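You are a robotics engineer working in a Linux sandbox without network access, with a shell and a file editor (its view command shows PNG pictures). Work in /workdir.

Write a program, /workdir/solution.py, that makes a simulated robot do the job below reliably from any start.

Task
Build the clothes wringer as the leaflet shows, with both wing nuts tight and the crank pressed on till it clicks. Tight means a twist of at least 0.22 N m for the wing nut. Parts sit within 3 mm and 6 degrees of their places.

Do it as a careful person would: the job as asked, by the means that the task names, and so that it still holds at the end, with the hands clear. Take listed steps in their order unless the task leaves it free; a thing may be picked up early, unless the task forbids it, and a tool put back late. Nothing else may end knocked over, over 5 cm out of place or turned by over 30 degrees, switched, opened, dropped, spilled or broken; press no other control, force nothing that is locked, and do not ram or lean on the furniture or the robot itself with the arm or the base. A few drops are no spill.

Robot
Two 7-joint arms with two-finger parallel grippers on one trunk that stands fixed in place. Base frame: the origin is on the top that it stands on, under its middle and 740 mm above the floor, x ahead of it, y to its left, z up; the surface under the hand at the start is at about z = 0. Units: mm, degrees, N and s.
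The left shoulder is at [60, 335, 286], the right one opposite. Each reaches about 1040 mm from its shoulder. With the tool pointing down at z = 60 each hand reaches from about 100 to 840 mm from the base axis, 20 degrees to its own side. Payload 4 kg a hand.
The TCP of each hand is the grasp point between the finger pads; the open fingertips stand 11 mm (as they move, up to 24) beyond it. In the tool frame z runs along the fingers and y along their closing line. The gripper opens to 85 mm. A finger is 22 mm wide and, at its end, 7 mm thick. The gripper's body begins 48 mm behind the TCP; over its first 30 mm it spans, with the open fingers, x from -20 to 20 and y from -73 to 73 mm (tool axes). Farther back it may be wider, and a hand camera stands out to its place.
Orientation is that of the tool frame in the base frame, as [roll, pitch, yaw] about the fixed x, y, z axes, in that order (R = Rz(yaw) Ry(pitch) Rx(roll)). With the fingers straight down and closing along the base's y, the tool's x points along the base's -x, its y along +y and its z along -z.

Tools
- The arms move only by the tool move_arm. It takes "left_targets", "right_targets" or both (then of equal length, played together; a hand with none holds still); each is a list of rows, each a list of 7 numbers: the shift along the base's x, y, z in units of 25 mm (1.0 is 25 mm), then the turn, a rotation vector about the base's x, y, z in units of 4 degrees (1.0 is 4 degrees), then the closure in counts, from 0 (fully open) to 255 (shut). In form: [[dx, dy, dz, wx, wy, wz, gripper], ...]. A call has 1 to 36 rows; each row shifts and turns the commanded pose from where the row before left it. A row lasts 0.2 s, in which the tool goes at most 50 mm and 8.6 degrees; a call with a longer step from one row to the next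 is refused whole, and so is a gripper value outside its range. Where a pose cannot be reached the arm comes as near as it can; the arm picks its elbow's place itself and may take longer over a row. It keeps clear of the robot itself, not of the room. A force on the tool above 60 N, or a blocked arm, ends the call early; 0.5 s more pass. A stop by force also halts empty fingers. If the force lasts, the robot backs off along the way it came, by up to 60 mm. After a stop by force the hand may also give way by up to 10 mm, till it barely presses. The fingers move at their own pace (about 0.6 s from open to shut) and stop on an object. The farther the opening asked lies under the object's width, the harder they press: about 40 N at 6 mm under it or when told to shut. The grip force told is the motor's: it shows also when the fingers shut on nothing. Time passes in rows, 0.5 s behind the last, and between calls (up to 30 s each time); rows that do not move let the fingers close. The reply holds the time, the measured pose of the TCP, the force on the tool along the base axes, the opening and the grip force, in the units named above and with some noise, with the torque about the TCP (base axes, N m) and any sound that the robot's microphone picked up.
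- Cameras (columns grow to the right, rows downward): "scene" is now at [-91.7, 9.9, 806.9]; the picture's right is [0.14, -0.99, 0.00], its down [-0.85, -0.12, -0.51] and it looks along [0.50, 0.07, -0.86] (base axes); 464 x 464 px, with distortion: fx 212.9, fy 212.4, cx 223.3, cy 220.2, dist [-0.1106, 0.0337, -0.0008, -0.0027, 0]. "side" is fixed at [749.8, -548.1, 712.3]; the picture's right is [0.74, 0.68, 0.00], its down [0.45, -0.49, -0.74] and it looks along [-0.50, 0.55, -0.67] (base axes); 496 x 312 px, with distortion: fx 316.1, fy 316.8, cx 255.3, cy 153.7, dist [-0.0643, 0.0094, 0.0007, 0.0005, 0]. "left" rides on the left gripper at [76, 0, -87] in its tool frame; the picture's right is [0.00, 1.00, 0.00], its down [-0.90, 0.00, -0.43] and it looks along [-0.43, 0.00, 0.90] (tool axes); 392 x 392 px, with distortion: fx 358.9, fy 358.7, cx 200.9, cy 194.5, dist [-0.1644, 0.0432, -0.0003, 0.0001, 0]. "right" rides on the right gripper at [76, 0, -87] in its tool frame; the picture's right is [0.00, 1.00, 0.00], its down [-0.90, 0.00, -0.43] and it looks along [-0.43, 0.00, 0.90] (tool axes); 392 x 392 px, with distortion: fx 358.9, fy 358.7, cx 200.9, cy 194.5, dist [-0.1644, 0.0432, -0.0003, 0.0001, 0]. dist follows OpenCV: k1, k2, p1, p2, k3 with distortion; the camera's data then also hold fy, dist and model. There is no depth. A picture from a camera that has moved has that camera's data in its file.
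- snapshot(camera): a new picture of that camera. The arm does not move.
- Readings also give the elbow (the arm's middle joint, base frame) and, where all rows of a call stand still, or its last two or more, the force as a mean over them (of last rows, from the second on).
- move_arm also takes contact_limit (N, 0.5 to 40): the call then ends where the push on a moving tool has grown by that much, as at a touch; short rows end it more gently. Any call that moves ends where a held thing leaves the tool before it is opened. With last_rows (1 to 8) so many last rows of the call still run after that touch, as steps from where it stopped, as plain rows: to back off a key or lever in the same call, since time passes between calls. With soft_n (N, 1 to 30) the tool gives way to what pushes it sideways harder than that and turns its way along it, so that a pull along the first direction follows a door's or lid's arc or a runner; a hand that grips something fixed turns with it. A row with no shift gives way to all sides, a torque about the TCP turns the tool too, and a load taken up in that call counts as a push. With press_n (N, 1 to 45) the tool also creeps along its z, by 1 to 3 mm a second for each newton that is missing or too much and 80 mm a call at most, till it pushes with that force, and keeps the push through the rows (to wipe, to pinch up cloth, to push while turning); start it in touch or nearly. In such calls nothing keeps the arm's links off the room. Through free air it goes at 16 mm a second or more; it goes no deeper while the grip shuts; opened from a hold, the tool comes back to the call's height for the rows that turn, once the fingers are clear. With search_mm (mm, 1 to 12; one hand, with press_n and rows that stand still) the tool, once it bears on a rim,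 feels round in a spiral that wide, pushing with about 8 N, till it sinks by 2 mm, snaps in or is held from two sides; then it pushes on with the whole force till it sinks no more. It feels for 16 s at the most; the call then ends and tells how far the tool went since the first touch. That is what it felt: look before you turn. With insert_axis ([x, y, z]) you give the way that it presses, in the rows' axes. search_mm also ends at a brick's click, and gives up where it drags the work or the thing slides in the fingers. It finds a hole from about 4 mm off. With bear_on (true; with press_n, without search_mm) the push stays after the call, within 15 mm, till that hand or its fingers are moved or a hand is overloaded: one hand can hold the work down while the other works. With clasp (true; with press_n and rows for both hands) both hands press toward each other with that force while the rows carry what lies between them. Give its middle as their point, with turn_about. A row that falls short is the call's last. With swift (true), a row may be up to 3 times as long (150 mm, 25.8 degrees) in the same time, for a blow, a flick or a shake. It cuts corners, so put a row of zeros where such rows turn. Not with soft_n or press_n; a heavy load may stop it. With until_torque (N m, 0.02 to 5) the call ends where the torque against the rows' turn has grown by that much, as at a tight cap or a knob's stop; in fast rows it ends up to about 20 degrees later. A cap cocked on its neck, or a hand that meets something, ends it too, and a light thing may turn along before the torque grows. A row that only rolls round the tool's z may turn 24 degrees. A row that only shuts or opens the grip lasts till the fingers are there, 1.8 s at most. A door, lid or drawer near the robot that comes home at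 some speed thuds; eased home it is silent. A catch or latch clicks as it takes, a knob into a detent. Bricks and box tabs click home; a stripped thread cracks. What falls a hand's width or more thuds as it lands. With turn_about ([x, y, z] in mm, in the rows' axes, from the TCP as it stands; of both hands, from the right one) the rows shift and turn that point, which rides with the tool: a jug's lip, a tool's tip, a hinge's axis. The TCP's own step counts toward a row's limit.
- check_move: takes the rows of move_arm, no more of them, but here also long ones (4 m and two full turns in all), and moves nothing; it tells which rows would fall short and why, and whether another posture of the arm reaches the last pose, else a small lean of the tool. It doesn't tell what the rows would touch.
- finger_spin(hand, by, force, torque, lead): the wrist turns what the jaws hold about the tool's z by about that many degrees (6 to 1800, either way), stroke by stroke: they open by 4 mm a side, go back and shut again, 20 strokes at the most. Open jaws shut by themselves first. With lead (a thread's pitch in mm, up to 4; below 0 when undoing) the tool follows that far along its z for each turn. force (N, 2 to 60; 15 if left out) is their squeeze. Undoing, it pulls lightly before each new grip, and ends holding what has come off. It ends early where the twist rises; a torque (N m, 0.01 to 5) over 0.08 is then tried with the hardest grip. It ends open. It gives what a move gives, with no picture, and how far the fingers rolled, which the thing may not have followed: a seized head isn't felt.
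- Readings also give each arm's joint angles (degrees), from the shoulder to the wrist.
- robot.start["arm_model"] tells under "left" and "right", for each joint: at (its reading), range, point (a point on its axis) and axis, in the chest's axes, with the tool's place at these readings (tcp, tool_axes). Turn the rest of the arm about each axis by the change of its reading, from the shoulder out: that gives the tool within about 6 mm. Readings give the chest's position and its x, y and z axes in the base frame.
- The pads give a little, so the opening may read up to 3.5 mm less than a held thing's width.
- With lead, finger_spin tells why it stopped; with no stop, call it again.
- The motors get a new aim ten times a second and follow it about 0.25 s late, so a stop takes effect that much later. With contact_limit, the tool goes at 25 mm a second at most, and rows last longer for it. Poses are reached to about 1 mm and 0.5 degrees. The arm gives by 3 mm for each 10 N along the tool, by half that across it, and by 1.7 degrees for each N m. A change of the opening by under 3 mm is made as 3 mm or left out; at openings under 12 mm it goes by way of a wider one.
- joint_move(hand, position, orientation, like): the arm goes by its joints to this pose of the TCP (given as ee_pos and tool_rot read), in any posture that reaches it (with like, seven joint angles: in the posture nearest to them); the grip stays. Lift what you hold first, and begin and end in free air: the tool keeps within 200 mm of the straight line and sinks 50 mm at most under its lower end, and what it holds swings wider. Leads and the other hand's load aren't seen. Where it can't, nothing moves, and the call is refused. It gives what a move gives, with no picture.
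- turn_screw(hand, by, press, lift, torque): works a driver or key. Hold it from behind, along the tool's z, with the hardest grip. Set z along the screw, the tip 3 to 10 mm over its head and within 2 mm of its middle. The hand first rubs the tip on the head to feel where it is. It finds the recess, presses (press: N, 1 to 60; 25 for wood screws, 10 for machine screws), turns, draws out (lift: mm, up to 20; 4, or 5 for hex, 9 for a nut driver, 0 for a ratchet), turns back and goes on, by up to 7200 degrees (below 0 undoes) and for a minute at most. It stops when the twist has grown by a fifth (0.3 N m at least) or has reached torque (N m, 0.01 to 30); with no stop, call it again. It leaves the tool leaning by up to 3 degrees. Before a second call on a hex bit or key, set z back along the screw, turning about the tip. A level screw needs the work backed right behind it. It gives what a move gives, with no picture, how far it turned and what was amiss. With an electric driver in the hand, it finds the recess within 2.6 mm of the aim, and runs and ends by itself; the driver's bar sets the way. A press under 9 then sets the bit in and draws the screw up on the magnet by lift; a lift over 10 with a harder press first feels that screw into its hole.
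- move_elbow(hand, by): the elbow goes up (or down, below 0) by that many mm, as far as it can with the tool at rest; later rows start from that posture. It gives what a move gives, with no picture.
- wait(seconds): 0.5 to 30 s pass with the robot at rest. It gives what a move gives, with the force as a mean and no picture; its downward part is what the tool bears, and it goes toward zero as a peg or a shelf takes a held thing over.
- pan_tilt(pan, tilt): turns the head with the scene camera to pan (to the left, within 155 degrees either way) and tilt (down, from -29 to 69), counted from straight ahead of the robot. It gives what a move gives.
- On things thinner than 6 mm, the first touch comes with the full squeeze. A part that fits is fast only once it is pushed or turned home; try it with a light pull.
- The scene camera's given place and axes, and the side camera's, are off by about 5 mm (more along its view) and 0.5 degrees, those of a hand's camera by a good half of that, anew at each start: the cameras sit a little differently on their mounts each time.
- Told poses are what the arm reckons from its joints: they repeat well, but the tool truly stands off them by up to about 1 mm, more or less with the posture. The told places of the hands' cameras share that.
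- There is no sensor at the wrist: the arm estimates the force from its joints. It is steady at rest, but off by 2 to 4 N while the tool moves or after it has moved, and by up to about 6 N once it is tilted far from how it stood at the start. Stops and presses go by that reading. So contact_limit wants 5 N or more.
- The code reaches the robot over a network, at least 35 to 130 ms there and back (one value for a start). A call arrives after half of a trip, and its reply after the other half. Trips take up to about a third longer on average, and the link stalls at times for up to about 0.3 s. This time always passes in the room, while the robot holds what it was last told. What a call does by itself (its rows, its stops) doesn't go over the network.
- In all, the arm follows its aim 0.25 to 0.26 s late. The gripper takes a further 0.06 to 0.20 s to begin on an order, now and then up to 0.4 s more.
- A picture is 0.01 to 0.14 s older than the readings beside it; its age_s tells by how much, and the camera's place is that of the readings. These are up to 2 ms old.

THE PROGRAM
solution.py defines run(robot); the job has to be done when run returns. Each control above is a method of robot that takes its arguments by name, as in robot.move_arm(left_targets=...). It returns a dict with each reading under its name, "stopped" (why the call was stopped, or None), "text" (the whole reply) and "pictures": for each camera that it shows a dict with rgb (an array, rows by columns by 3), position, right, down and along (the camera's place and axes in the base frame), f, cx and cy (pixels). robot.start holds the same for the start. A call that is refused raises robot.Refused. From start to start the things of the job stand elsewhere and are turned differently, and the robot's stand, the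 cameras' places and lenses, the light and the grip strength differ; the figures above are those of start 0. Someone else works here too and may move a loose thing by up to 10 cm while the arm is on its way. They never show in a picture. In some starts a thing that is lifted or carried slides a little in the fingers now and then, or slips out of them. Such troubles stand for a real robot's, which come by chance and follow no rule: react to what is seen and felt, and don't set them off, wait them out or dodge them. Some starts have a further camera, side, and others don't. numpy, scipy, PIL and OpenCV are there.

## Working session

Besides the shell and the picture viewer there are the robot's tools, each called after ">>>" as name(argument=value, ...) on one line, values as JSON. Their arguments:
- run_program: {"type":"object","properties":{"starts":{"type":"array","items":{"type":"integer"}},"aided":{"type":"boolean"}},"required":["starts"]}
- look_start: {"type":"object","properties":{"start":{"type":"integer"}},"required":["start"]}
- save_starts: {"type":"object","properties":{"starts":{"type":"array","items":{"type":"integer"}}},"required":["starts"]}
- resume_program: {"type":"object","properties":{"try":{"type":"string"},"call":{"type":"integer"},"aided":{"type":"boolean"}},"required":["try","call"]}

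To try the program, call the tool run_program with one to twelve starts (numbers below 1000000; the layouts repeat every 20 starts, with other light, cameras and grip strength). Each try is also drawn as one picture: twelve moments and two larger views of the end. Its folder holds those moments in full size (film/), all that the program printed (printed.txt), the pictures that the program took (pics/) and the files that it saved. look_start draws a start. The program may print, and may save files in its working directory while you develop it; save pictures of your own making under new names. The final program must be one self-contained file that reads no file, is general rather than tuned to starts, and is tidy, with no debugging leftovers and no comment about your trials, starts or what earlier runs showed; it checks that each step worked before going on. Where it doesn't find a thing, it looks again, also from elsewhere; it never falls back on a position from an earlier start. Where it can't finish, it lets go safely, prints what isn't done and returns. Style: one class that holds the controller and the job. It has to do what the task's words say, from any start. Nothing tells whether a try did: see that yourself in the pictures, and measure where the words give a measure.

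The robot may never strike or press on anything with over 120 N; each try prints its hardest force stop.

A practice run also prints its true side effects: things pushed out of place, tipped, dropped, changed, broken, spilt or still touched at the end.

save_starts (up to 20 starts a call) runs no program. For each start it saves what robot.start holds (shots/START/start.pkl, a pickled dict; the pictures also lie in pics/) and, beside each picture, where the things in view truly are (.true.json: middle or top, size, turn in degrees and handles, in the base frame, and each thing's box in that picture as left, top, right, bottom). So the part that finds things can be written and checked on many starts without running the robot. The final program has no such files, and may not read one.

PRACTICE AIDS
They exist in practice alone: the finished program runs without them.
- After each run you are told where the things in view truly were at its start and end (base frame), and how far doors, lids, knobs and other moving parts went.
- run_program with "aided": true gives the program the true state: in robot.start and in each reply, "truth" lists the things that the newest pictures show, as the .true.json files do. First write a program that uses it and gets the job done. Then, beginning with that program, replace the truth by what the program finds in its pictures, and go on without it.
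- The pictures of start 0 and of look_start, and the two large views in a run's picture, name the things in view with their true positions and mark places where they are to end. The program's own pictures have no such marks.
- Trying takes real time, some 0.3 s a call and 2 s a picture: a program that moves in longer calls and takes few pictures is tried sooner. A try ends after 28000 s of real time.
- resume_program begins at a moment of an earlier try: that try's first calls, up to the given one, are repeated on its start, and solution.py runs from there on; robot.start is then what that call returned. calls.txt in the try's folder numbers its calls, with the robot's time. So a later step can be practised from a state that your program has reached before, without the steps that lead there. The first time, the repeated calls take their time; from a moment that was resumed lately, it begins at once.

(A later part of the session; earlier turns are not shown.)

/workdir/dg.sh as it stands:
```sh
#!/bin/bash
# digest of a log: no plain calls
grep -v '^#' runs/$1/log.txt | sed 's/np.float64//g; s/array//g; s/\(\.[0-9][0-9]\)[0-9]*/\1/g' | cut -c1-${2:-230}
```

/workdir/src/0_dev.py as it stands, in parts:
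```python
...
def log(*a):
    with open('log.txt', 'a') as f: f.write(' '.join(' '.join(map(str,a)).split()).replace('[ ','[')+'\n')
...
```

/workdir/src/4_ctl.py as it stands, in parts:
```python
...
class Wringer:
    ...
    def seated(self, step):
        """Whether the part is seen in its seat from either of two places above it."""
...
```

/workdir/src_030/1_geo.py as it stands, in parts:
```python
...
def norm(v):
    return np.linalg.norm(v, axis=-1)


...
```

>>> run_program(starts=[40,41,43,44,47,51,52,53,55,57,59,62], aided=true)

```text
start 40: the program ran to its end; ended at 1510 s after 832 calls; force stops 0; side effects: none; picture: runs/030_start40/film.png
truly, at the start (base frame, mm): wringer frame middle [385.0, 101.0, 101.0], turned -4.0 degrees; drip pan middle [280.0, 293.0, 15.0], turned 0.0 degrees; bearing block middle [187.0, -205.0, 15.0], turned -90.0 degrees; pressure block middle [311.0, -205.0, 18.0], turned -90.0 degrees; bearing block middle [249.0, -205.0, 15.0], turned -90.0 degrees; pressure block middle [358.0, -180.0, 18.0], turned 85.0 degrees; crank roller middle [280.0, 441.0, 24.0], turned -90.0 degrees; top roller middle [265.0, 371.0, 24.0], turned -90.0 degrees; leaf spring middle [280.0, -269.0, 13.0], turned 0.0 degrees; top bar middle [280.0, -351.0, 12.0], turned 0.0 degrees; wing nut middle [177.0, 160.0, 16.0], turned 0.0 degrees; wing nut middle [177.0, 88.0, 16.0], turned 0.0 degrees; wringer crank middle [178.0, -9.0, 17.0], turned 0.0 degrees; wringer leaflet middle [535.0, -220.0, 133.0], turned -90.0 degrees; roller tray middle [280.0, 365.0, 7.0], turned -90.0 degrees; wringer tray middle [280.0, -285.0, 7.0], turned -90.0 degrees
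truly, at the end (base frame, mm): wringer frame middle [385.0, 101.0, 101.0], turned -4.0 degrees; drip pan middle [385.0, 100.0, 26.0], turned 176.0 degrees; bearing block middle [480.0, 94.0, 56.0], turned -4.0 degrees; pressure block middle [393.0, 1.0, 13.0], turned 9.0 degrees; bearing block middle [290.0, 108.0, 56.0], turned -3.0 degrees; pressure block middle [479.0, 94.0, 93.0], turned 175.0 degrees; crank roller middle [295.0, 445.0, 27.0], turned -91.0 degrees; top roller middle [386.0, 101.0, 73.0], turned -94.0 degrees; leaf spring middle [280.0, -269.0, 13.0], turned 0.0 degrees; top bar middle [280.0, -351.0, 12.0], turned 0.0 degrees; wing nut middle [177.0, 160.0, 16.0], turned 0.0 degrees; wing nut middle [177.0, 88.0, 16.0], turned 0.0 degrees; wringer crank middle [178.0, -9.0, 17.0], turned 0.0 degrees; roller tray middle [280.0, 364.0, 7.0], turned -90.0 degrees; wringer tray middle [280.0, -285.0, 7.0], turned -90.0 degrees
bearing block: it slipped out of the fingers
bearing block: it slipped out of the fingers
crank roller: it slipped out of the fingers
pressure block: it is no longer where it was
pressure block: it slipped out of the fingers
pressure block: no hand can get at it
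pressure block: no hand can get at it
pressure block: no hand can get at it
pressure block: no hand can get at it
pressure block: no hand can get at it
pressure block: no hand can get at it
Not done: pressure block, leaf spring, top bar, wing nut, wing nut, crank

start 41: the program ran to its end; ended at 2075 s after 1166 calls; force stops 0; side effects: none; picture: runs/030_start41/film.png
truly, at the start (base frame, mm): wringer frame middle [327.0, 132.0, 101.0], turned 101.0 degrees; drip pan middle [280.0, 343.0, 15.0], turned 0.0 degrees; bearing block middle [187.0, -155.0, 15.0], turned -90.0 degrees; pressure block middle [311.0, -155.0, 18.0], turned -90.0 degrees; bearing block middle [249.0, -155.0, 15.0], turned -90.0 degrees; pressure block middle [373.0, -155.0, 18.0], turned -90.0 degrees; crank roller middle [280.0, 491.0, 24.0], turned -90.0 degrees; top roller middle [265.0, 421.0, 24.0], turned -90.0 degrees; leaf spring middle [280.0, -219.0, 13.0], turned 0.0 degrees; top bar middle [280.0, -301.0, 12.0], turned 0.0 degrees; wing nut middle [177.0, 210.0, 16.0], turned 0.0 degrees; wing nut middle [177.0, 138.0, 16.0], turned 0.0 degrees; wringer crank middle [178.0, 41.0, 17.0], turned 0.0 degrees; wringer leaflet middle [538.0, -166.0, 133.0], turned -91.0 degrees; roller tray middle [280.0, 415.0, 7.0], turned -90.0 degrees; wringer tray middle [280.0, -235.0, 7.0], turned -90.0 degrees
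truly, at the end (base frame, mm): wringer frame middle [327.0, 132.0, 101.0], turned 101.0 degrees; drip pan middle [328.0, 132.0, 26.0], turned 101.0 degrees; bearing block middle [244.0, 185.0, 16.0], turned 115.0 degrees; pressure block middle [311.0, -155.0, 18.0], turned -90.0 degrees; bearing block middle [308.0, 225.0, 56.0], turned 102.0 degrees; pressure block middle [373.0, -155.0, 18.0], turned -90.0 degrees; crank roller middle [280.0, 491.0, 24.0], turned -90.0 degrees; top roller middle [265.0, 421.0, 24.0], turned -90.0 degrees; leaf spring middle [280.0, -219.0, 13.0], turned 0.0 degrees; top bar middle [280.0, -301.0, 12.0], turned 0.0 degrees; wing nut middle [176.0, 210.0, 16.0], turned 0.0 degrees; wing nut middle [176.0, 138.0, 16.0], turned 0.0 degrees; wringer crank middle [177.0, 41.0, 17.0], turned 0.0 degrees; roller tray middle [280.0, 415.0, 7.0], turned -90.0 degrees
bearing block: it slipped out of the fingers
bearing block: it does not go in
bearing block: it does not go in
bearing block: it does not go in
bearing block: it does not go in
bearing block: it does not go in
bearing block: it does not go in
Not done: bearing block, crank roller, top roller, pressure block, pressure block, leaf spring, top bar, wing nut, wing nut, crank

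start 43: the program ran to its end; ended at 1018 s after 543 calls; force stops 0; side effects: none; picture: runs/030_start43/film.png
truly, at the start (base frame, mm): wringer frame middle [343.0, 42.0, 101.0], turned -97.0 degrees; drip pan middle [280.0, 293.0, 15.0], turned 0.0 degrees; bearing block middle [187.0, -205.0, 15.0], turned -90.0 degrees; pressure block middle [317.0, -191.0, 18.0], turned -95.0 degrees; bearing block middle [249.0, -205.0, 15.0], turned -90.0 degrees; pressure block middle [373.0, -205.0, 18.0], turned -90.0 degrees; crank roller middle [280.0, 441.0, 24.0], turned -90.0 degrees; top roller middle [265.0, 371.0, 24.0], turned -90.0 degrees; leaf spring middle [280.0, -269.0, 13.0], turned 0.0 degrees; top bar middle [280.0, -351.0, 12.0], turned 0.0 degrees; wing nut middle [197.0, 155.0, 16.0], turned -3.0 degrees; wing nut middle [156.0, 70.0, 13.0], turned 175.0 degrees; wringer crank middle [188.0, -14.0, 17.0], turned -4.0 degrees; wringer leaflet middle [535.0, -220.0, 133.0], turned -90.0 degrees; wringer tray middle [280.0, -285.0, 7.0], turned -90.0 degrees; roller tray middle [280.0, 365.0, 7.0], turned -90.0 degrees
truly, at the end (base frame, mm): wringer frame middle [343.0, 42.0, 101.0], turned -97.0 degrees; drip pan middle [343.0, 43.0, 26.0], turned 83.0 degrees; bearing block middle [356.0, 136.0, 56.0], turned 82.0 degrees; pressure block middle [317.0, -191.0, 18.0], turned -95.0 degrees; bearing block middle [332.0, -53.0, 56.0], turned -97.0 degrees; pressure block middle [373.0, -205.0, 18.0], turned -90.0 degrees; crank roller middle [256.0, 415.0, 50.0], turned 47.0 degrees; top roller middle [264.0, 372.0, 24.0], turned -90.0 degrees; leaf spring middle [280.0, -269.0, 13.0], turned 0.0 degrees; top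 bar middle [280.0, -351.0, 12.0], turned 0.0 degrees; wing nut middle [197.0, 155.0, 16.0], turned -3.0 degrees; wing nut middle [156.0, 70.0, 13.0], turned 175.0 degrees; wringer crank middle [188.0, -14.0, 17.0], turned -4.0 degrees; roller tray middle [279.0, 367.0, 7.0], turned -90.0 degrees; wringer tray middle [280.0, -285.0, 7.0], turned -90.0 degrees
crank roller: it slipped out of the fingers
crank roller: it is not to be seen
top roller: it is no longer where it was
top roller: it is no longer where it was
top roller: it is not to be seen
top roller: it is not to be seen
top roller: it is no longer where it was
top roller: it is no longer where it was
Not done: top roller, pressure block, pressure block, leaf spring, top bar, wing nut, wing nut, crank

start 44: the program ran to its end; ended at 814 s after 409 calls; force stops 0; side effects: none; picture: runs/030_start44/film.png
truly, at the start (base frame, mm): wringer frame middle [343.0, -82.0, 101.0], turned -96.0 degrees; drip pan middle [280.0, 193.0, 15.0], turned 0.0 degrees; bearing block middle [187.0, -305.0, 15.0], turned -90.0 degrees; pressure block middle [299.0, -320.0, 18.0], turned 2.0 degrees; bearing block middle [249.0, -305.0, 15.0], turned -90.0 degrees; pressure block middle [352.0, -318.0, 18.0], turned -114.0 degrees; crank roller middle [280.0, 341.0, 24.0], turned -90.0 degrees; top roller middle [265.0, 271.0, 24.0], turned -90.0 degrees; leaf spring middle [280.0, -369.0, 13.0], turned 0.0 degrees; top bar middle [280.0, -451.0, 12.0], turned 0.0 degrees; wing nut middle [203.0, 44.0, 16.0], turned -2.0 degrees; wing nut middle [222.0, -27.0, 13.0], turned 126.0 degrees; wringer crank middle [197.0, -125.0, 17.0], turned -3.0 degrees; wringer leaflet middle [545.0,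 -289.0, 133.0], turned -90.0 degrees; wringer tray middle [280.0, -385.0, 7.0], turned -90.0 degrees
truly, at the end (base frame, mm): wringer frame middle [343.0, -82.0, 101.0], turned -96.0 degrees; drip pan middle [343.0, -82.0, 26.0], turned 84.0 degrees; bearing block middle [262.0, -154.0, 13.0], turned -156.0 degrees; pressure block middle [299.0, -320.0, 18.0], turned 2.0 degrees; bearing block middle [354.0, 12.0, 56.0], turned -97.0 degrees; pressure block middle [352.0, -318.0, 18.0], turned -114.0 degrees; crank roller middle [280.0, 341.0, 24.0], turned -90.0 degrees; top roller middle [265.0, 271.0, 24.0], turned -90.0 degrees; leaf spring middle [280.0, -369.0, 13.0], turned 0.0 degrees; top bar middle [280.0, -451.0, 12.0], turned 0.0 degrees; wing nut middle [203.0, 44.0, 16.0], turned -2.0 degrees; wing nut middle [223.0, -30.0, 13.0], turned 126.0 degrees; wringer crank middle [197.0, -125.0, 17.0], turned -3.0 degrees; wringer tray middle [280.0, -385.0, 7.0], turned -90.0 degrees; wringer leaflet middle [545.0, -289.0, 133.0], turned -90.0 degrees; roller tray middle [280.0, 265.0, 7.0], turned -90.0 degrees
bearing block: it slipped out of the fingers
bearing block: no hand can get at it
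bearing block: no hand can get at it
bearing block: no hand can get at it
bearing block: no hand can get at it
bearing block: no hand can get at it
Not done: bearing block, crank roller, top roller, pressure block, pressure block, leaf spring, top bar, wing nut, wing nut, crank

start 47: the program ran to its end; ended at 1825 s after 1107 calls; force stops 0; side effects: none; picture: runs/030_start47/film.png
truly, at the start (base frame, mm): wringer frame middle [371.0, 28.0, 101.0], turned -85.0 degrees; drip pan middle [330.0, 243.0, 15.0], turned 0.0 degrees; bearing block middle [237.0, -255.0, 15.0], turned -90.0 degrees; pressure block middle [351.0, -234.0, 18.0], turned 29.0 degrees; bearing block middle [299.0, -255.0, 15.0], turned -90.0 degrees; pressure block middle [446.0, -270.0, 18.0], turned -142.0 degrees; crank roller middle [330.0, 391.0, 24.0], turned -90.0 degrees; top roller middle [315.0, 321.0, 24.0], turned -90.0 degrees; leaf spring middle [330.0, -319.0, 13.0], turned 0.0 degrees; top bar middle [330.0, -401.0, 12.0], turned 0.0 degrees; wing nut middle [227.0, 110.0, 16.0], turned 0.0 degrees; wing nut middle [227.0, 38.0, 16.0], turned 0.0 degrees; wringer crank middle [228.0, -59.0, 17.0], turned 0.0 degrees; wringer leaflet middle [585.0, -270.0, 133.0], turned -90.0 degrees; wringer tray middle [330.0, -335.0, 7.0], turned -90.0 degrees; roller tray middle [330.0, 315.0, 7.0], turned -90.0 degrees
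truly, at the end (base frame, mm): wringer frame middle [371.0, 28.0, 101.0], turned -85.0 degrees; drip pan middle [372.0, 29.0, 26.0], turned 95.0 degrees; bearing block middle [362.0, 123.0, 56.0], turned 95.0 degrees; pressure block middle [362.0, -232.0, 22.0], turned 28.0 degrees; bearing block middle [380.0, -67.0, 56.0], turned -84.0 degrees; pressure block middle [362.0, 123.0, 132.0], turned -85.0 degrees; crank roller middle [369.0, 46.0, 73.0], turned 5.0 degrees; top roller middle [372.0, 25.0, 112.0], turned -175.0 degrees; leaf spring middle [330.0, -319.0, 13.0], turned 0.0 degrees; top bar middle [330.0, -401.0, 12.0], turned 0.0 degrees; wing nut middle [215.0, 106.0, 16.0], turned -8.0 degrees; wing nut middle [217.0, 34.0, 16.0], turned -123.0 degrees; wringer crank middle [224.0, -60.0, 17.0], turned 1.0 degrees; wringer tray middle [330.0, -335.0, 7.0], turned -90.0 degrees; roller tray middle [331.0, 317.0, 7.0], turned -90.0 degrees
top roller: it slipped out of the fingers
pressure block: it slipped out of the fingers
pressure block: it does not go in
pressure block: it does not go in
pressure block: it does not go in
pressure block: it is no longer where it was
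pressure block: it does not go in
pressure block: it is not to be seen
Not done: pressure block, leaf spring, top bar, wing nut, wing nut, crank

start 51: the program ran to its end; ended at 1131 s after 671 calls; force stops 0; side effects: none; picture: runs/030_start51/film.png
truly, at the start (base frame, mm): wringer frame middle [336.0, -50.0, 101.0], turned -90.0 degrees; drip pan middle [280.0, 193.0, 15.0], turned 0.0 degrees; bearing block middle [187.0, -305.0, 15.0], turned -90.0 degrees; pressure block middle [311.0, -305.0, 18.0], turned -90.0 degrees; bearing block middle [249.0, -305.0, 15.0], turned -90.0 degrees; pressure block middle [399.0, -318.0, 18.0], turned 98.0 degrees; crank roller middle [280.0, 341.0, 24.0], turned -90.0 degrees; top roller middle [265.0, 271.0, 24.0], turned -90.0 degrees; leaf spring middle [280.0, -369.0, 13.0], turned 0.0 degrees; top bar middle [280.0, -451.0, 12.0], turned 0.0 degrees; wing nut middle [177.0, 60.0, 16.0], turned 0.0 degrees; wing nut middle [207.0, -34.0, 13.0], turned -73.0 degrees; wringer crank middle [178.0, -109.0, 17.0], turned 0.0 degrees; wringer leaflet middle [538.0, -347.0, 133.0], turned -90.0 degrees; wringer tray middle [280.0, -385.0, 7.0], turned -90.0 degrees
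truly, at the end (base frame, mm): wringer frame middle [336.0, -50.0, 101.0], turned -90.0 degrees; drip pan middle [337.0, -51.0, 26.0], turned 91.0 degrees; bearing block middle [337.0, -145.0, 56.0], turned 90.0 degrees; pressure block middle [337.0, -145.0, 132.0], turned -90.0 degrees; bearing block middle [336.0, 45.0, 56.0], turned -91.0 degrees; pressure block middle [336.0, 45.0, 132.0], turned 90.0 degrees; crank roller middle [336.0, -33.0, 73.0], turned 0.0 degrees; top roller middle [336.0, -49.0, 112.0], turned 0.0 degrees; leaf spring middle [336.0, -51.0, 155.0], turned 90.0 degrees; top bar middle [179.0, -61.0, 33.0], turned 75.0 degrees; wing nut middle [177.0, 61.0, 16.0], turned -12.0 degrees; wing nut middle [203.0, -26.0, 13.0], turned -80.0 degrees; wringer crank middle [174.0, -112.0, 16.0], turned 2.0 degrees; wringer tray middle [278.0, -394.0, 7.0], turned -89.0 degrees; wringer leaflet middle [538.0, -347.0, 133.0], turned -90.0 degrees; roller tray middle [280.0, 265.0, 7.0], turned -90.0 degrees
drip pan: it slipped out of the fingers
top bar: it slipped out of the fingers
top bar: it is not to be seen
top bar: it is not to be seen
top bar: it is not to be seen
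top bar: it is not to be seen
top bar: it is not to be seen
Not done: top bar, wing nut, wing nut, crank

start 52: the program ran to its end; ended at 848 s after 486 calls; force stops 0; side effects: none; picture: runs/030_start52/film.png
truly, at the start (base frame, mm): wringer frame middle [424.0, 120.0, 101.0], turned -167.0 degrees; drip pan middle [330.0, 293.0, 15.0], turned 0.0 degrees; bearing block middle [237.0, -205.0, 15.0], turned -90.0 degrees; pressure block middle [361.0, -205.0, 18.0], turned -90.0 degrees; bearing block middle [303.0, -186.0, 15.0], turned -154.0 degrees; pressure block middle [423.0, -205.0, 18.0], turned -90.0 degrees; crank roller middle [330.0, 441.0, 24.0], turned -90.0 degrees; top roller middle [315.0, 371.0, 24.0], turned -90.0 degrees; leaf spring middle [330.0, -269.0, 13.0], turned 0.0 degrees; top bar middle [330.0, -351.0, 12.0], turned 0.0 degrees; wing nut middle [227.0, 160.0, 16.0], turned 0.0 degrees; wing nut middle [203.0, 85.0, 13.0], turned -162.0 degrees; wringer crank middle [228.0, -9.0, 17.0], turned 0.0 degrees; wringer leaflet middle [589.0, -205.0, 133.0], turned -91.0 degrees; wringer tray middle [330.0, -285.0, 7.0], turned -90.0 degrees; roller tray middle [330.0, 365.0, 7.0], turned -90.0 degrees
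truly, at the end (base frame, mm): wringer frame middle [424.0, 120.0, 101.0], turned -167.0 degrees; drip pan middle [424.0, 119.0, 26.0], turned -167.0 degrees; bearing block middle [516.0, 141.0, 56.0], turned 12.0 degrees; pressure block middle [361.0, -205.0, 18.0], turned -90.0 degrees; bearing block middle [331.0, 98.0, 56.0], turned -166.0 degrees; pressure block middle [423.0, -205.0, 18.0], turned -90.0 degrees; crank roller middle [329.0, 440.0, 24.0], turned -90.0 degrees; top roller middle [413.0, 207.0, 20.0], turned -76.0 degrees; leaf spring middle [330.0, -269.0, 13.0], turned 0.0 degrees; top bar middle [330.0, -351.0, 12.0], turned 0.0 degrees; wing nut middle [227.0, 160.0, 16.0], turned 0.0 degrees; wing nut middle [203.0, 85.0, 13.0], turned -162.0 degrees; wringer crank middle [228.0, -9.0, 17.0], turned 0.0 degrees; roller tray middle [330.0, 365.0, 7.0], turned -90.0 degrees; wringer tray middle [330.0, -285.0, 7.0], turned -90.0 degrees
crank roller: it is no longer where it was
top roller: it slipped out of the fingers
top roller: no hand can get at it
top roller: no hand can get at it
top roller: no hand can get at it
top roller: no hand can get at it
top roller: no hand can get at it
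Not done: top roller, pressure block, pressure block, leaf spring, top bar, wing nut, wing nut, crank

start 53: the program ran to its end; ended at 903 s after 513 calls; force stops 0; side effects: none; picture: runs/030_start53/film.png
truly, at the start (base frame, mm): wringer frame middle [397.0, 105.0, 101.0], turned -100.0 degrees; drip pan middle [330.0, 343.0, 15.0], turned 0.0 degrees; bearing block middle [237.0, -155.0, 15.0], turned -90.0 degrees; pressure block middle [361.0, -155.0, 18.0], turned -90.0 degrees; bearing block middle [299.0, -155.0, 15.0], turned -90.0 degrees; pressure block middle [423.0, -155.0, 18.0], turned -90.0 degrees; crank roller middle [330.0, 491.0, 24.0], turned -90.0 degrees; top roller middle [315.0, 421.0, 24.0], turned -90.0 degrees; leaf spring middle [330.0, -219.0, 13.0], turned 0.0 degrees; top bar middle [330.0, -301.0, 12.0], turned 0.0 degrees; wing nut middle [244.0, 197.0, 16.0], turned -2.0 degrees; wing nut middle [267.0, 116.0, 13.0], turned -145.0 degrees; wringer crank middle [238.0, 28.0, 17.0], turned -3.0 degrees; roller tray middle [330.0, 415.0, 7.0], turned -90.0 degrees; wringer leaflet middle [586.0, -172.0, 133.0], turned -89.0 degrees; wringer tray middle [330.0, -235.0, 7.0], turned -90.0 degrees
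truly, at the end (base frame, mm): wringer frame middle [397.0, 105.0, 101.0], turned -100.0 degrees; drip pan middle [398.0, 104.0, 26.0], turned 80.0 degrees; bearing block middle [413.0, 198.0, 56.0], turned 80.0 degrees; pressure block middle [361.0, -155.0, 18.0], turned -90.0 degrees; bearing block middle [381.0, 11.0, 56.0], turned -100.0 degrees; pressure block middle [423.0, -155.0, 18.0], turned -90.0 degrees; crank roller middle [302.0, 334.0, 44.0], turned 175.0 degrees; top roller middle [315.0, 419.0, 24.0], turned -90.0 degrees; leaf spring middle [330.0, -219.0, 13.0], turned 0.0 degrees; top bar middle [330.0, -301.0, 12.0], turned 0.0 degrees; wing nut middle [244.0, 197.0, 16.0], turned -2.0 degrees; wing nut middle [267.0, 116.0, 13.0], turned -145.0 degrees; wringer crank middle [238.0, 28.0, 17.0], turned -3.0 degrees; roller tray middle [330.0, 415.0, 7.0], turned -90.0 degrees
crank roller: it slipped out of the fingers
crank roller: it is not to be seen
top roller: it is not to be seen
top roller: it is not to be seen
top roller: it is no longer where it was
top roller: it is not to be seen
top roller: it is not to be seen
top roller: it is not to be seen
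Not done: top roller, pressure block, pressure block, leaf spring, top bar, wing nut, wing nut, crank

start 55: the program ran to its end; ended at 634 s after 352 calls; force stops 0; side effects: none; picture: runs/030_start55/film.png
truly, at the start (base frame, mm): wringer frame middle [389.0, 1.0, 101.0], turned 95.0 degrees; drip pan middle [330.0, 243.0, 15.0], turned 0.0 degrees; bearing block middle [237.0, -255.0, 15.0], turned -90.0 degrees; pressure block middle [361.0, -255.0, 18.0], turned -90.0 degrees; bearing block middle [299.0, -255.0, 15.0], turned -90.0 degrees; pressure block middle [436.0, -261.0, 18.0], turned -57.0 degrees; crank roller middle [330.0, 391.0, 24.0], turned -90.0 degrees; top roller middle [315.0, 321.0, 24.0], turned -90.0 degrees; leaf spring middle [330.0, -319.0, 13.0], turned 0.0 degrees; top bar middle [330.0, -401.0, 12.0], turned 0.0 degrees; wing nut middle [238.0, 107.0, 16.0], turned 1.0 degrees; wing nut middle [261.0, 25.0, 13.0], turned 128.0 degrees; wringer crank middle [241.0, -62.0, 17.0], turned 0.0 degrees; wringer leaflet middle [588.0, -284.0, 133.0], turned -90.0 degrees; roller tray middle [330.0, 315.0, 7.0], turned -90.0 degrees; crank tray middle [239.0, 7.0, 8.0], turned -89.0 degrees
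truly, at the end (base frame, mm): wringer frame middle [389.0, 1.0, 101.0], turned 95.0 degrees; drip pan middle [255.0, 1.0, 27.0], turned 112.0 degrees; bearing block middle [237.0, -255.0, 15.0], turned -90.0 degrees; pressure block middle [361.0, -255.0, 18.0], turned -90.0 degrees; bearing block middle [299.0, -255.0, 15.0], turned -90.0 degrees; pressure block middle [436.0, -261.0, 18.0], turned -57.0 degrees; crank roller middle [330.0, 391.0, 24.0], turned -90.0 degrees; top roller middle [315.0, 321.0, 24.0], turned -90.0 degrees; leaf spring middle [330.0, -319.0, 13.0], turned 0.0 degrees; top bar middle [330.0, -401.0, 12.0], turned 0.0 degrees; wing nut middle [238.0, 107.0, 16.0], turned 1.0 degrees; wing nut middle [264.0, 27.0, 12.0], turned 135.0 degrees; wringer crank middle [239.0, -63.0, 17.0], turned 4.0 degrees; wringer tray middle [330.0, -335.0, 7.0], turned -90.0 degrees; roller tray middle [330.0, 315.0, 7.0], turned -90.0 degrees
drip pan: it is no longer where it was
drip pan: it slipped out of the fingers
drip pan: it is no longer where it was
drip pan: it is not to be seen
drip pan: it is no longer where it was
drip pan: it is no longer where it was
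Not done: drip pan, bearing block, bearing block, crank roller, top roller, pressure block, pressure block, leaf spring, top bar, wing nut, wing nut, crank

start 57: the program ran to its end; ended at 571 s after 324 calls; force stops 0; side effects: none; picture: runs/030_start57/film.png
truly, at the start (base frame, mm): wringer frame middle [368.0, -40.0, 101.0], turned -85.0 degrees; drip pan middle [330.0, 193.0, 15.0], turned 0.0 degrees; bearing block middle [238.0, -304.0, 15.0], turned -91.0 degrees; pressure block middle [362.0, -306.0, 18.0], turned -91.0 degrees; bearing block middle [302.0, -323.0, 15.0], turned 23.0 degrees; pressure block middle [405.0, -286.0, 18.0], turned 25.0 degrees; crank roller middle [330.0, 341.0, 24.0], turned -90.0 degrees; top roller middle [315.0, 271.0, 24.0], turned -90.0 degrees; leaf spring middle [331.0, -369.0, 13.0], turned -1.0 degrees; top bar middle [330.0, -451.0, 12.0], turned -1.0 degrees; wing nut middle [227.0, 60.0, 16.0], turned 0.0 degrees; wing nut middle [198.0, -14.0, 13.0], turned -83.0 degrees; wringer crank middle [228.0, -109.0, 17.0], turned 0.0 degrees; wringer leaflet middle [590.0, -308.0, 133.0], turned -90.0 degrees; wringer tray middle [330.0, -385.0, 7.0], turned -91.0 degrees; roller tray middle [330.0, 265.0, 7.0], turned -90.0 degrees
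truly, at the end (base frame, mm): wringer frame middle [368.0, -40.0, 101.0], turned -85.0 degrees; drip pan middle [308.0, 105.0, 26.0], turned 37.0 degrees; bearing block middle [238.0, -304.0, 15.0], turned -91.0 degrees; pressure block middle [362.0, -306.0, 18.0], turned -91.0 degrees; bearing block middle [302.0, -323.0, 15.0], turned 23.0 degrees; pressure block middle [405.0, -286.0, 18.0], turned 25.0 degrees; crank roller middle [330.0, 341.0, 24.0], turned -90.0 degrees; top roller middle [315.0, 271.0, 24.0], turned -90.0 degrees; leaf spring middle [331.0, -369.0, 13.0], turned -1.0 degrees; top bar middle [330.0, -451.0, 12.0], turned -1.0 degrees; wing nut middle [227.0, 59.0, 16.0], turned -7.0 degrees; wing nut middle [198.0, -14.0, 13.0], turned -83.0 degrees; wringer crank middle [228.0, -109.0, 17.0], turned 0.0 degrees; wringer tray middle [330.0, -385.0, 7.0], turned -91.0 degrees; roller tray middle [330.0, 265.0, 7.0], turned -90.0 degrees; wringer leaflet middle [590.0, -308.0, 133.0], turned -90.0 degrees
drip pan: it slipped out of the fingers
drip pan: no hand can get at it
drip pan: no hand can get at it
drip pan: no hand can get at it
drip pan: no hand can get at it
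drip pan: no hand can get at it
Not done: drip pan, bearing block, bearing block, crank roller, top roller, pressure block, pressure block, leaf spring, top bar, wing nut, wing nut, crank

start 59: the program ran to its end; ended at 2134 s after 1211 calls; force stops 0; side effects: none; picture: runs/030_start59/film.png
truly, at the start (base frame, mm): wringer frame middle [388.0, -16.0, 101.0], turned -102.0 degrees; drip pan middle [330.0, 243.0, 15.0], turned 0.0 degrees; bearing block middle [237.0, -255.0, 15.0], turned -90.0 degrees; pressure block middle [361.0, -255.0, 18.0], turned -90.0 degrees; bearing block middle [295.0, -231.0, 15.0], turned 83.0 degrees; pressure block middle [423.0, -255.0, 18.0], turned -90.0 degrees; crank roller middle [330.0, 391.0, 24.0], turned -90.0 degrees; top roller middle [315.0, 321.0, 24.0], turned -90.0 degrees; leaf spring middle [330.0, -319.0, 13.0], turned 0.0 degrees; top bar middle [330.0, -401.0, 12.0], turned 0.0 degrees; wing nut middle [227.0, 110.0, 16.0], turned 0.0 degrees; wing nut middle [258.0, 17.0, 13.0], turned 90.0 degrees; wringer crank middle [228.0, -59.0, 17.0], turned 0.0 degrees; wringer leaflet middle [585.0, -270.0, 133.0], turned -90.0 degrees; wringer tray middle [330.0, -335.0, 7.0], turned -90.0 degrees; crank tray middle [227.0, 10.0, 8.0], turned -90.0 degrees
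truly, at the end (base frame, mm): wringer frame middle [388.0, -16.0, 101.0], turned -102.0 degrees; drip pan middle [387.0, -25.0, 32.0], turned 76.0 degrees; bearing block middle [276.0, -153.0, 11.0], turned -98.0 degrees; pressure block middle [369.0, -110.0, 121.0], turned 78.0 degrees; bearing block middle [407.0, 77.0, 56.0], turned 78.0 degrees; pressure block middle [407.0, 77.0, 132.0], turned -102.0 degrees; crank roller middle [391.0, -5.0, 68.0], turned -12.0 degrees; top roller middle [387.0, -18.0, 107.0], turned -12.0 degrees; leaf spring middle [388.0, -19.0, 149.0], turned 78.0 degrees; top bar middle [387.0, -15.0, 174.0], turned 78.0 degrees; wing nut middle [389.0, 80.0, 193.0], turned -63.0 degrees; wing nut middle [386.0, -113.0, 193.0], turned 105.0 degrees; wringer crank middle [411.0, 125.0, 19.0], turned -167.0 degrees; wringer tray middle [330.0, -335.0, 7.0], turned -90.0 degrees; roller tray middle [330.0, 315.0, 7.0], turned -90.0 degrees
drip pan: it slipped out of the fingers
bearing block: it slipped out of the fingers
pressure block: it slipped out of the fingers
leaf spring: it slipped out of the fingers
crank: it slipped out of the fingers
crank: it is not to be seen
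crank: it is not to be seen
crank: it is not to be seen
crank: it is not to be seen
crank: it is not to be seen
Not done: crank

start 62: the program ran to its end; ended at 2007 s after 1083 calls; force stops 0; side effects: none; picture: runs/030_start62/film.png
truly, at the start (base frame, mm): wringer frame middle [393.0, 77.0, 101.0], turned -78.0 degrees; drip pan middle [330.0, 293.0, 15.0], turned 0.0 degrees; bearing block middle [237.0, -205.0, 15.0], turned -90.0 degrees; pressure block middle [361.0, -205.0, 18.0], turned -90.0 degrees; bearing block middle [299.0, -205.0, 15.0], turned -90.0 degrees; pressure block middle [440.0, -225.0, 18.0], turned -166.0 degrees; crank roller middle [330.0, 441.0, 24.0], turned -90.0 degrees; top roller middle [315.0, 371.0, 24.0], turned -90.0 degrees; leaf spring middle [330.0, -269.0, 13.0], turned 0.0 degrees; top bar middle [330.0, -351.0, 12.0], turned 0.0 degrees; wing nut middle [238.0, 158.0, 16.0], turned -2.0 degrees; wing nut middle [236.0, 86.0, 16.0], turned -2.0 degrees; wringer crank middle [234.0, -11.0, 17.0], turned -2.0 degrees; wringer leaflet middle [590.0, -223.0, 133.0], turned -91.0 degrees; wringer tray middle [330.0, -285.0, 7.0], turned -90.0 degrees; roller tray middle [330.0, 365.0, 7.0], turned -90.0 degrees
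truly, at the end (base frame, mm): wringer frame middle [393.0, 77.0, 101.0], turned -78.0 degrees; drip pan middle [393.0, 77.0, 26.0], turned 102.0 degrees; bearing block middle [373.0, 169.0, 56.0], turned 101.0 degrees; pressure block middle [373.0, 170.0, 93.0], turned -77.0 degrees; bearing block middle [413.0, -17.0, 56.0], turned -78.0 degrees; pressure block middle [413.0, -17.0, 93.0], turned 101.0 degrees; crank roller middle [324.0, 424.0, 30.0], turned -107.0 degrees; top roller middle [394.0, 74.0, 73.0], turned 12.0 degrees; leaf spring middle [393.0, 78.0, 115.0], turned 102.0 degrees; top bar middle [393.0, 77.0, 174.0], turned -78.0 degrees; wing nut middle [430.0, -13.0, 193.0], turned -74.0 degrees; wing nut middle [356.0, 166.0, 193.0], turned 26.0 degrees; wringer crank middle [166.0, 1.0, 16.0], turned -118.0 degrees; roller tray middle [330.0, 365.0, 7.0], turned -90.0 degrees; wringer tray middle [330.0, -285.0, 7.0], turned -90.0 degrees
crank roller: it slipped out of the fingers
pressure block: it slipped out of the fingers
top bar: it slipped out of the fingers
crank: it slipped out of the fingers
crank: no hand can get at it
crank: no hand can get at it
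crank: no hand can get at it
crank: no hand can get at it
crank: no hand can get at it
Not done: crank
```

```bash
cd /workdir
for s in 40 43 52 53 59 62; do echo "== $s"; ./dg.sh 030_start$s 175 | grep -E "^(SEATED|TROUBLE|INJ)" | grep -A2 -E "^(TROUBLE)" | grep -v '^--' | head -9; done
```

```text
== 40
TROUBLE bearing block it slipped out of the fingers
SEATED bearing block False [2.51 0.25 0.25 -0.02 0.02 0.01] 0.58 0.03 TRUE [480.0, 94.0, 56.0] y-4.0 t0 d[187.84 -0.25 -0.2 ]
SEATED bearing block False [2.5 0.19 0.28 -0.01 0.1 -0.04] 0.54 0.01 TRUE [480.0, 94.0, 56.0] y-4.0 t0 d[187.85 -0.04 0.04]
TROUBLE bearing block it slipped out of the fingers
SEATED bearing block False [2.97 0.32 0.3 -0.03 0.11 -0.01] 0.61 0.01 TRUE [264.0, -41.0, 11.0] y103.0 t180 d[-18.44 -150.19 -45.41]
SEATED bearing block False [2.64 0.25 0.29 -0.02 0.09 -0.02] 0.51 0.01 TRUE [264.0, -41.0, 11.0] y103.0 t180 d[-18.09 -150.14 -45.37]
TROUBLE crank roller it slipped out of the fingers
SEATED crank roller True [-2.02 1.27 0.13 0.03 0.01 0.12] 0.48 0.59 TRUE [295.0, 445.0, 27.0] y-91.0 t93 d[-129.26 335.1 -45.7 ]
SEATED top roller False [-0.11 -0.63 0.57 -0.05 0.12 0.56] 0.32 0.53 TRUE [386.0, 101.0, 73.0] y-94.0 t90 d[1.29 1.03 -39.86]
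== 43
TROUBLE crank roller it slipped out of the fingers
SEATED crank roller False [1.61 -1.09 -0.22 -0.02 -0.03 0.06] 0.36 0.62 TRUE [256.0, 415.0, 50.0] y47.0 t75 d[346.43 122.12 -22.3 ]
SEATED crank roller False [0.92 -2.49 -0.06 -0.04 -0.04 0.63] 0.34 0.64 TRUE [256.0, 415.0, 50.0] y47.0 t75 d[348.33 120.07 -22.51]
TROUBLE crank roller it is not to be seen
SEATED crank roller False [1.32 -1.16 -0.3 -0.03 0.03 0.17] 0.37 0.62 TRUE [256.0, 415.0, 50.0] y47.0 t75 d[346.99 121.53 -21.82]
SEATED crank roller True [0.91 1.51 0.03 0.03 -0. 0.51] 0.44 0.61 TRUE [256.0, 415.0, 50.0] y47.0 t75 d[348.08 116.75 -22.52]
TROUBLE top roller it is no longer where it was
SEATED top roller False [-0.3 1.07 -0.56 0.01 0.08 0.48] 0.39 0.0 TRUE [264.0, 372.0, 24.0] y-90.0 t90 d[318.22 118.62 -87.31]
SEATED top roller False [0.09 -0.95 -0.58 -0. -0. 0.08] 0.35 0.0 TRUE [264.0, 372.0, 24.0] y-90.0 t90 d[316.87 122.89 -87.72]
== 52
TROUBLE crank roller it is no longer where it was
SEATED crank roller True [-0.93 -0.96 0.31 -0.03 -0.15 0.01] 0.45 0.44 TRUE [330.0, 441.0, 24.0] y-90.0 t90 d[36. -337.72 -48.96]
INJECTED DROP
TROUBLE top roller it slipped out of the fingers
SEATED top roller False [0.42 1.36 -0.24 0.01 -0.03 -0.07] 0.48 0.0 TRUE [413.0, 207.0, 20.0] y-76.0 t90 d[-9.86 -89.17 -92.05]
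SEATED top roller False [0.45 0.63 -0.09 -0.02 -0.11 -0.03] 0.42 0.0 TRUE [413.0, 207.0, 20.0] y-76.0 t90 d[-10.08 -88.4 -92.22]
TROUBLE top roller no hand can get at it
SEATED top roller False [0.23 1.27 -0.42 0. 0.03 -0.04] 0.48 0.0 TRUE [413.0, 207.0, 20.0] y-76.0 t90 d[-9.63 -89.07 -91.88]
SEATED top roller False [0.35 0.77 -0.06 -0.01 -0.07 -0.24] 0.41 0.0 TRUE [413.0, 207.0, 20.0] y-76.0 t90 d[-9.58 -88.58 -92.25]
== 53
TROUBLE crank roller it slipped out of the fingers
SEATED crank roller False [1.63 0.67 -0.01 0.01 -0.16 0.21] 0.39 0.54 TRUE [302.0, 334.0, 44.0] y175.0 t103 d[226.48 134.32 -29.04]
SEATED crank roller False [1.41 -0.04 0.2 0.01 -0.23 0.13] 0.36 0.56 TRUE [302.0, 334.0, 44.0] y175.0 t103 d[226.5 135.32 -29.51]
TROUBLE crank roller it is not to be seen
SEATED crank roller True [1.57 0.79 0.02 0.02 -0.1 0.18] 0.42 0.54 TRUE [302.0, 334.0, 44.0] y175.0 t103 d[226.52 134.29 -28.85]
TROUBLE top roller it is not to be seen
SEATED top roller False [0.12 -1.02 -0.42 0. 0.07 -0.18] 0.34 0.0 TRUE [315.0, 419.0, 24.0] y-90.0 t90 d[295.3 138.26 -87.52]
SEATED top roller False [0.04 -1.45 -0.61 0.01 0.04 -0.01] 0.39 0.0 TRUE [315.0, 419.0, 24.0] y-90.0 t90 d[295.74 137.8 -87.52]
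TROUBLE top roller it is not to be seen
== 59
TROUBLE drip pan it slipped out of the fingers
SEATED drip pan False [-0.14 -0.84 0.07 0.12 0. 0.02] 0.33 0.03 TRUE [311.0, -10.0, 20.0] y84.0 t15 d[-8.8 77.46 -6.23]
SEATED drip pan False [-0.02 -0.64 0.11 0.09 0.04 -0.16] 0.32 0.03 TRUE [311.0, -10.0, 20.0] y84.0 t15 d[-9.17 77.24 -6.23]
TROUBLE bearing block it slipped out of the fingers
SEATED bearing block True [3.38 0.05 0.2 -0. 0.01 -0.01] 0.61 0.17 TRUE [276.0, -153.0, 11.0] y-98.0 t0 d[-64.46 81.12 -45.21]
SEATED crank roller True [-0.5 0.93 -1.77 0.01 0.4 -0.24] 0.76 0.87 TRUE [390.0, 0.0, 69.0] y-12.0 t87 d[-0.52 -0.04 -1.63]
TROUBLE pressure block it slipped out of the fingers
SEATED pressure block False [0.19 -0.18 0.02 0.02 -0.17 0.03] 0.47 0.06 TRUE [300.0, -93.0, 14.0] y-102.0 t0 d[2. 70.85 -117.55]
SEATED pressure block False [0.73 -0.21 0.12 0.02 -0.14 0.02] 0.56 0.07 TRUE [300.0, -93.0, 14.0] y-102.0 t0 d[1.52 70.88 -117.66]
== 62
TROUBLE crank roller it slipped out of the fingers
SEATED crank roller True [0.92 -1.89 0.77 -0.05 -0.04 -0.15] 0.4 0.6 TRUE [324.0, 424.0, 30.0] y-107.0 t87 d[362.21 13.47 -43.39]
SEATED top roller True [-0.45 -0.63 0.68 -0. -0. -0.48] 0.55 0.62 TRUE [394.0, 74.0, 73.0] y12.0 t90 d[-1.98 -0.39 -39.98]
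TROUBLE pressure block it slipped out of the fingers
SEATED pressure block False [-2.51 -0.29 -0.18 0.03 -0.3 0.01] 0.53 0.11 TRUE [345.0, -79.0, 13.0] y154.0 t90 d[-46.11 79.22 -118.13]
SEATED pressure block False [-2.12 0.29 -0.18 -0.03 -0.29 -0.05] 0.55 0.1 TRUE [345.0, -79.0, 13.0] y154.0 t90 d[-46.58 78.71 -118.05]
TROUBLE top bar it slipped out of the fingers
SEATED top bar False [0.13 -0.35 0.36 0.04 -0.11 0.42] 0.31 0.02 TRUE [329.0, -354.0, 12.0] y1.0 t0 d[-408.11 154.61 -161.71]
SEATED top bar False [0.35 0.2 -0.03 -0.03 -0.09 -0.01] 0.35 0.02 TRUE [329.0, -354.0, 12.0] y1.0 t0 d[-409.44 151.17 -161.27]
```

```bash
cd /workdir && python3 - <<'E'
import re,glob,collections,numpy as np
D=collections.defaultdict(list)
for f in sorted(glob.glob('runs/0[23][0-9]*/log.txt')):
    if f<'runs/027': continue
    for l in open(f):
        m=re.match(r'SEATED (.+) (True|False) \[(.*?)\] ([\d.]+) ([\d.]+) ?(TRUE.* d\[(.*)\])?',l)
        if m:
            d=np.linalg.norm(np.array(m[7].split(),float)) if m[7] else 999
            D[m[1],d<6].append((float(m[4]),float(m[5])))
for k in sorted(D):
    v=D[k]
    print(k,len(v),sorted(v,key=lambda p:p[1])[:4] if k[1] else sorted(set(v),key=lambda p:-p[1])[:6], 'edges',min(p[0] for p in v),max(p[0] for p in v))
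E
```

```text
('bearing block', np.False_) 29 [(0.61, 0.17), (0.58, 0.03), (0.59, 0.02), (0.79, 0.02), (0.64, 0.02), (0.51, 0.01)] edges 0.33 0.8
('bearing block', np.True_) 36 [(0.91, 0.05), (0.91, 0.05), (0.87, 0.15), (0.91, 0.17)] edges 0.77 0.99
('crank', np.False_) 34 [(0.76, 0.77), (0.83, 0.75), (0.7, 0.73), (0.74, 0.71), (0.36, 0.41), (0.33, 0.17)] edges 0.16 0.83
('crank', np.True_) 1 [(0.74, 0.63)] edges 0.74 0.74
('crank roller', np.False_) 10 [(0.34, 0.64), (0.36, 0.62), (0.37, 0.62), (0.44, 0.61), (0.4, 0.6), (0.48, 0.59)] edges 0.34 0.48
('crank roller', np.True_) 11 [(0.81, 0.79), (0.76, 0.87), (0.87, 0.88), (0.79, 0.88)] edges 0.75 0.91
('drip pan', np.False_) 25 [(0.66, 0.94), (0.29, 0.03), (0.33, 0.03), (0.32, 0.03), (0.23, 0.02), (0.25, 0.02)] edges 0.23 0.66
('drip pan', np.True_) 17 [(0.87, 0.94), (0.77, 0.94), (0.71, 0.94), (0.87, 0.94)] edges 0.69 0.88
('leaf spring', np.False_) 3 [(0.43, 0.57), (0.46, 0.0), (0.48, 0.0)] edges 0.43 0.48
('leaf spring', np.True_) 9 [(0.89, 0.82), (0.74, 0.83), (0.93, 0.86), (0.93, 0.87)] edges 0.74 0.97
('pressure block', np.False_) 51 [(0.72, 0.56), (0.68, 0.56), (0.61, 0.46), (0.7, 0.46), (0.42, 0.16), (0.38, 0.14)] edges 0.26 0.72
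('pressure block', np.True_) 19 [(0.85, 0.47), (0.8, 0.49), (0.6, 0.52), (0.85, 0.53)] edges 0.58 0.89
('top bar', np.False_) 14 [(0.31, 0.02), (0.41, 0.02), (0.42, 0.02), (0.46, 0.02), (0.36, 0.02), (0.35, 0.02)] edges 0.27 0.46
('top bar', np.True_) 17 [(0.92, 0.51), (0.89, 0.52), (0.93, 0.52), (0.92, 0.53)] edges 0.86 0.97
('top roller', np.False_) 35 [(0.59, 0.68), (0.55, 0.62), (0.32, 0.53), (0.37, 0.0), (0.42, 0.0), (0.41, 0.0)] edges 0.24 0.59
('top roller', np.True_) 11 [(0.85, 0.84), (0.95, 0.86), (0.96, 0.86), (0.85, 0.86)] edges 0.81 0.96
('wing nut', np.False_) 50 [(0.17, 0.06), (0.16, 0.05), (0.17, 0.04), (0.18, 0.04), (0.12, 0.03), (0.15, 0.03)] edges 0.12 0.3
('wing nut', np.True_) 34 [(0.93, 0.72), (0.92, 0.76), (0.92, 0.76), (0.88, 0.76)] edges 0.87 0.97
```

```bash
cd /workdir; ls; wc -l src/*; cat mk.sh ex.sh dg.sh lg.sh
```

```text
dev
dg.sh
ex.sh
lg.sh
mk.sh
pics
runs
shots
solution.py
src
src_023
src_025
src_027
src_030
src_old
start0
tab.py
   78 src/0_dev.py
  116 src/1_geo.py
  252 src/2_parts.py
  286 src/3_vis.py
  661 src/4_ctl.py
   91 src/exp1.py
   19 src/exp2.py
  109 src/exp3.py
   16 src/exp4.py
   34 src/exp5.py
    6 src/exp6.py
   23 src/exp7.py
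   18 src/exp8.py
 1709 total
#!/bin/bash
# dev build: mk.sh [resume state file]
cd /workdir/src; (cat 1_geo.py; if [ -n "$1" ]; then echo "RESUME='$1'"; else echo "RESUME=None"; fi; cat 0_dev.py 2_parts.py 3_vis.py 4_ctl.py) > ../solution.py; cd ..; python3 -c "import solution"
#!/bin/bash
# experiment build: ex.sh state.pkl expN.py
cd /workdir; ./mk.sh "$1"; cat src/$2 >> solution.py; python3 -c "import solution"
#!/bin/bash
# digest of a log: no plain calls
grep -v '^#' runs/$1/log.txt | sed 's/np.float64//g; s/array//g; s/\(\.[0-9][0-9]\)[0-9]*/\1/g' | cut -c1-${2:-230}
#!/bin/bash
# compact log
sed 's/np.float64//g; s/array//g; s/\(\.[0-9][0-9]\)[0-9]*/\1/g; s/ j \[[^]]*\]//; s/(right hand)//; s/(left hand)//' runs/$1/log.txt | grep -v snap | cut -c1-${2:-170}
```

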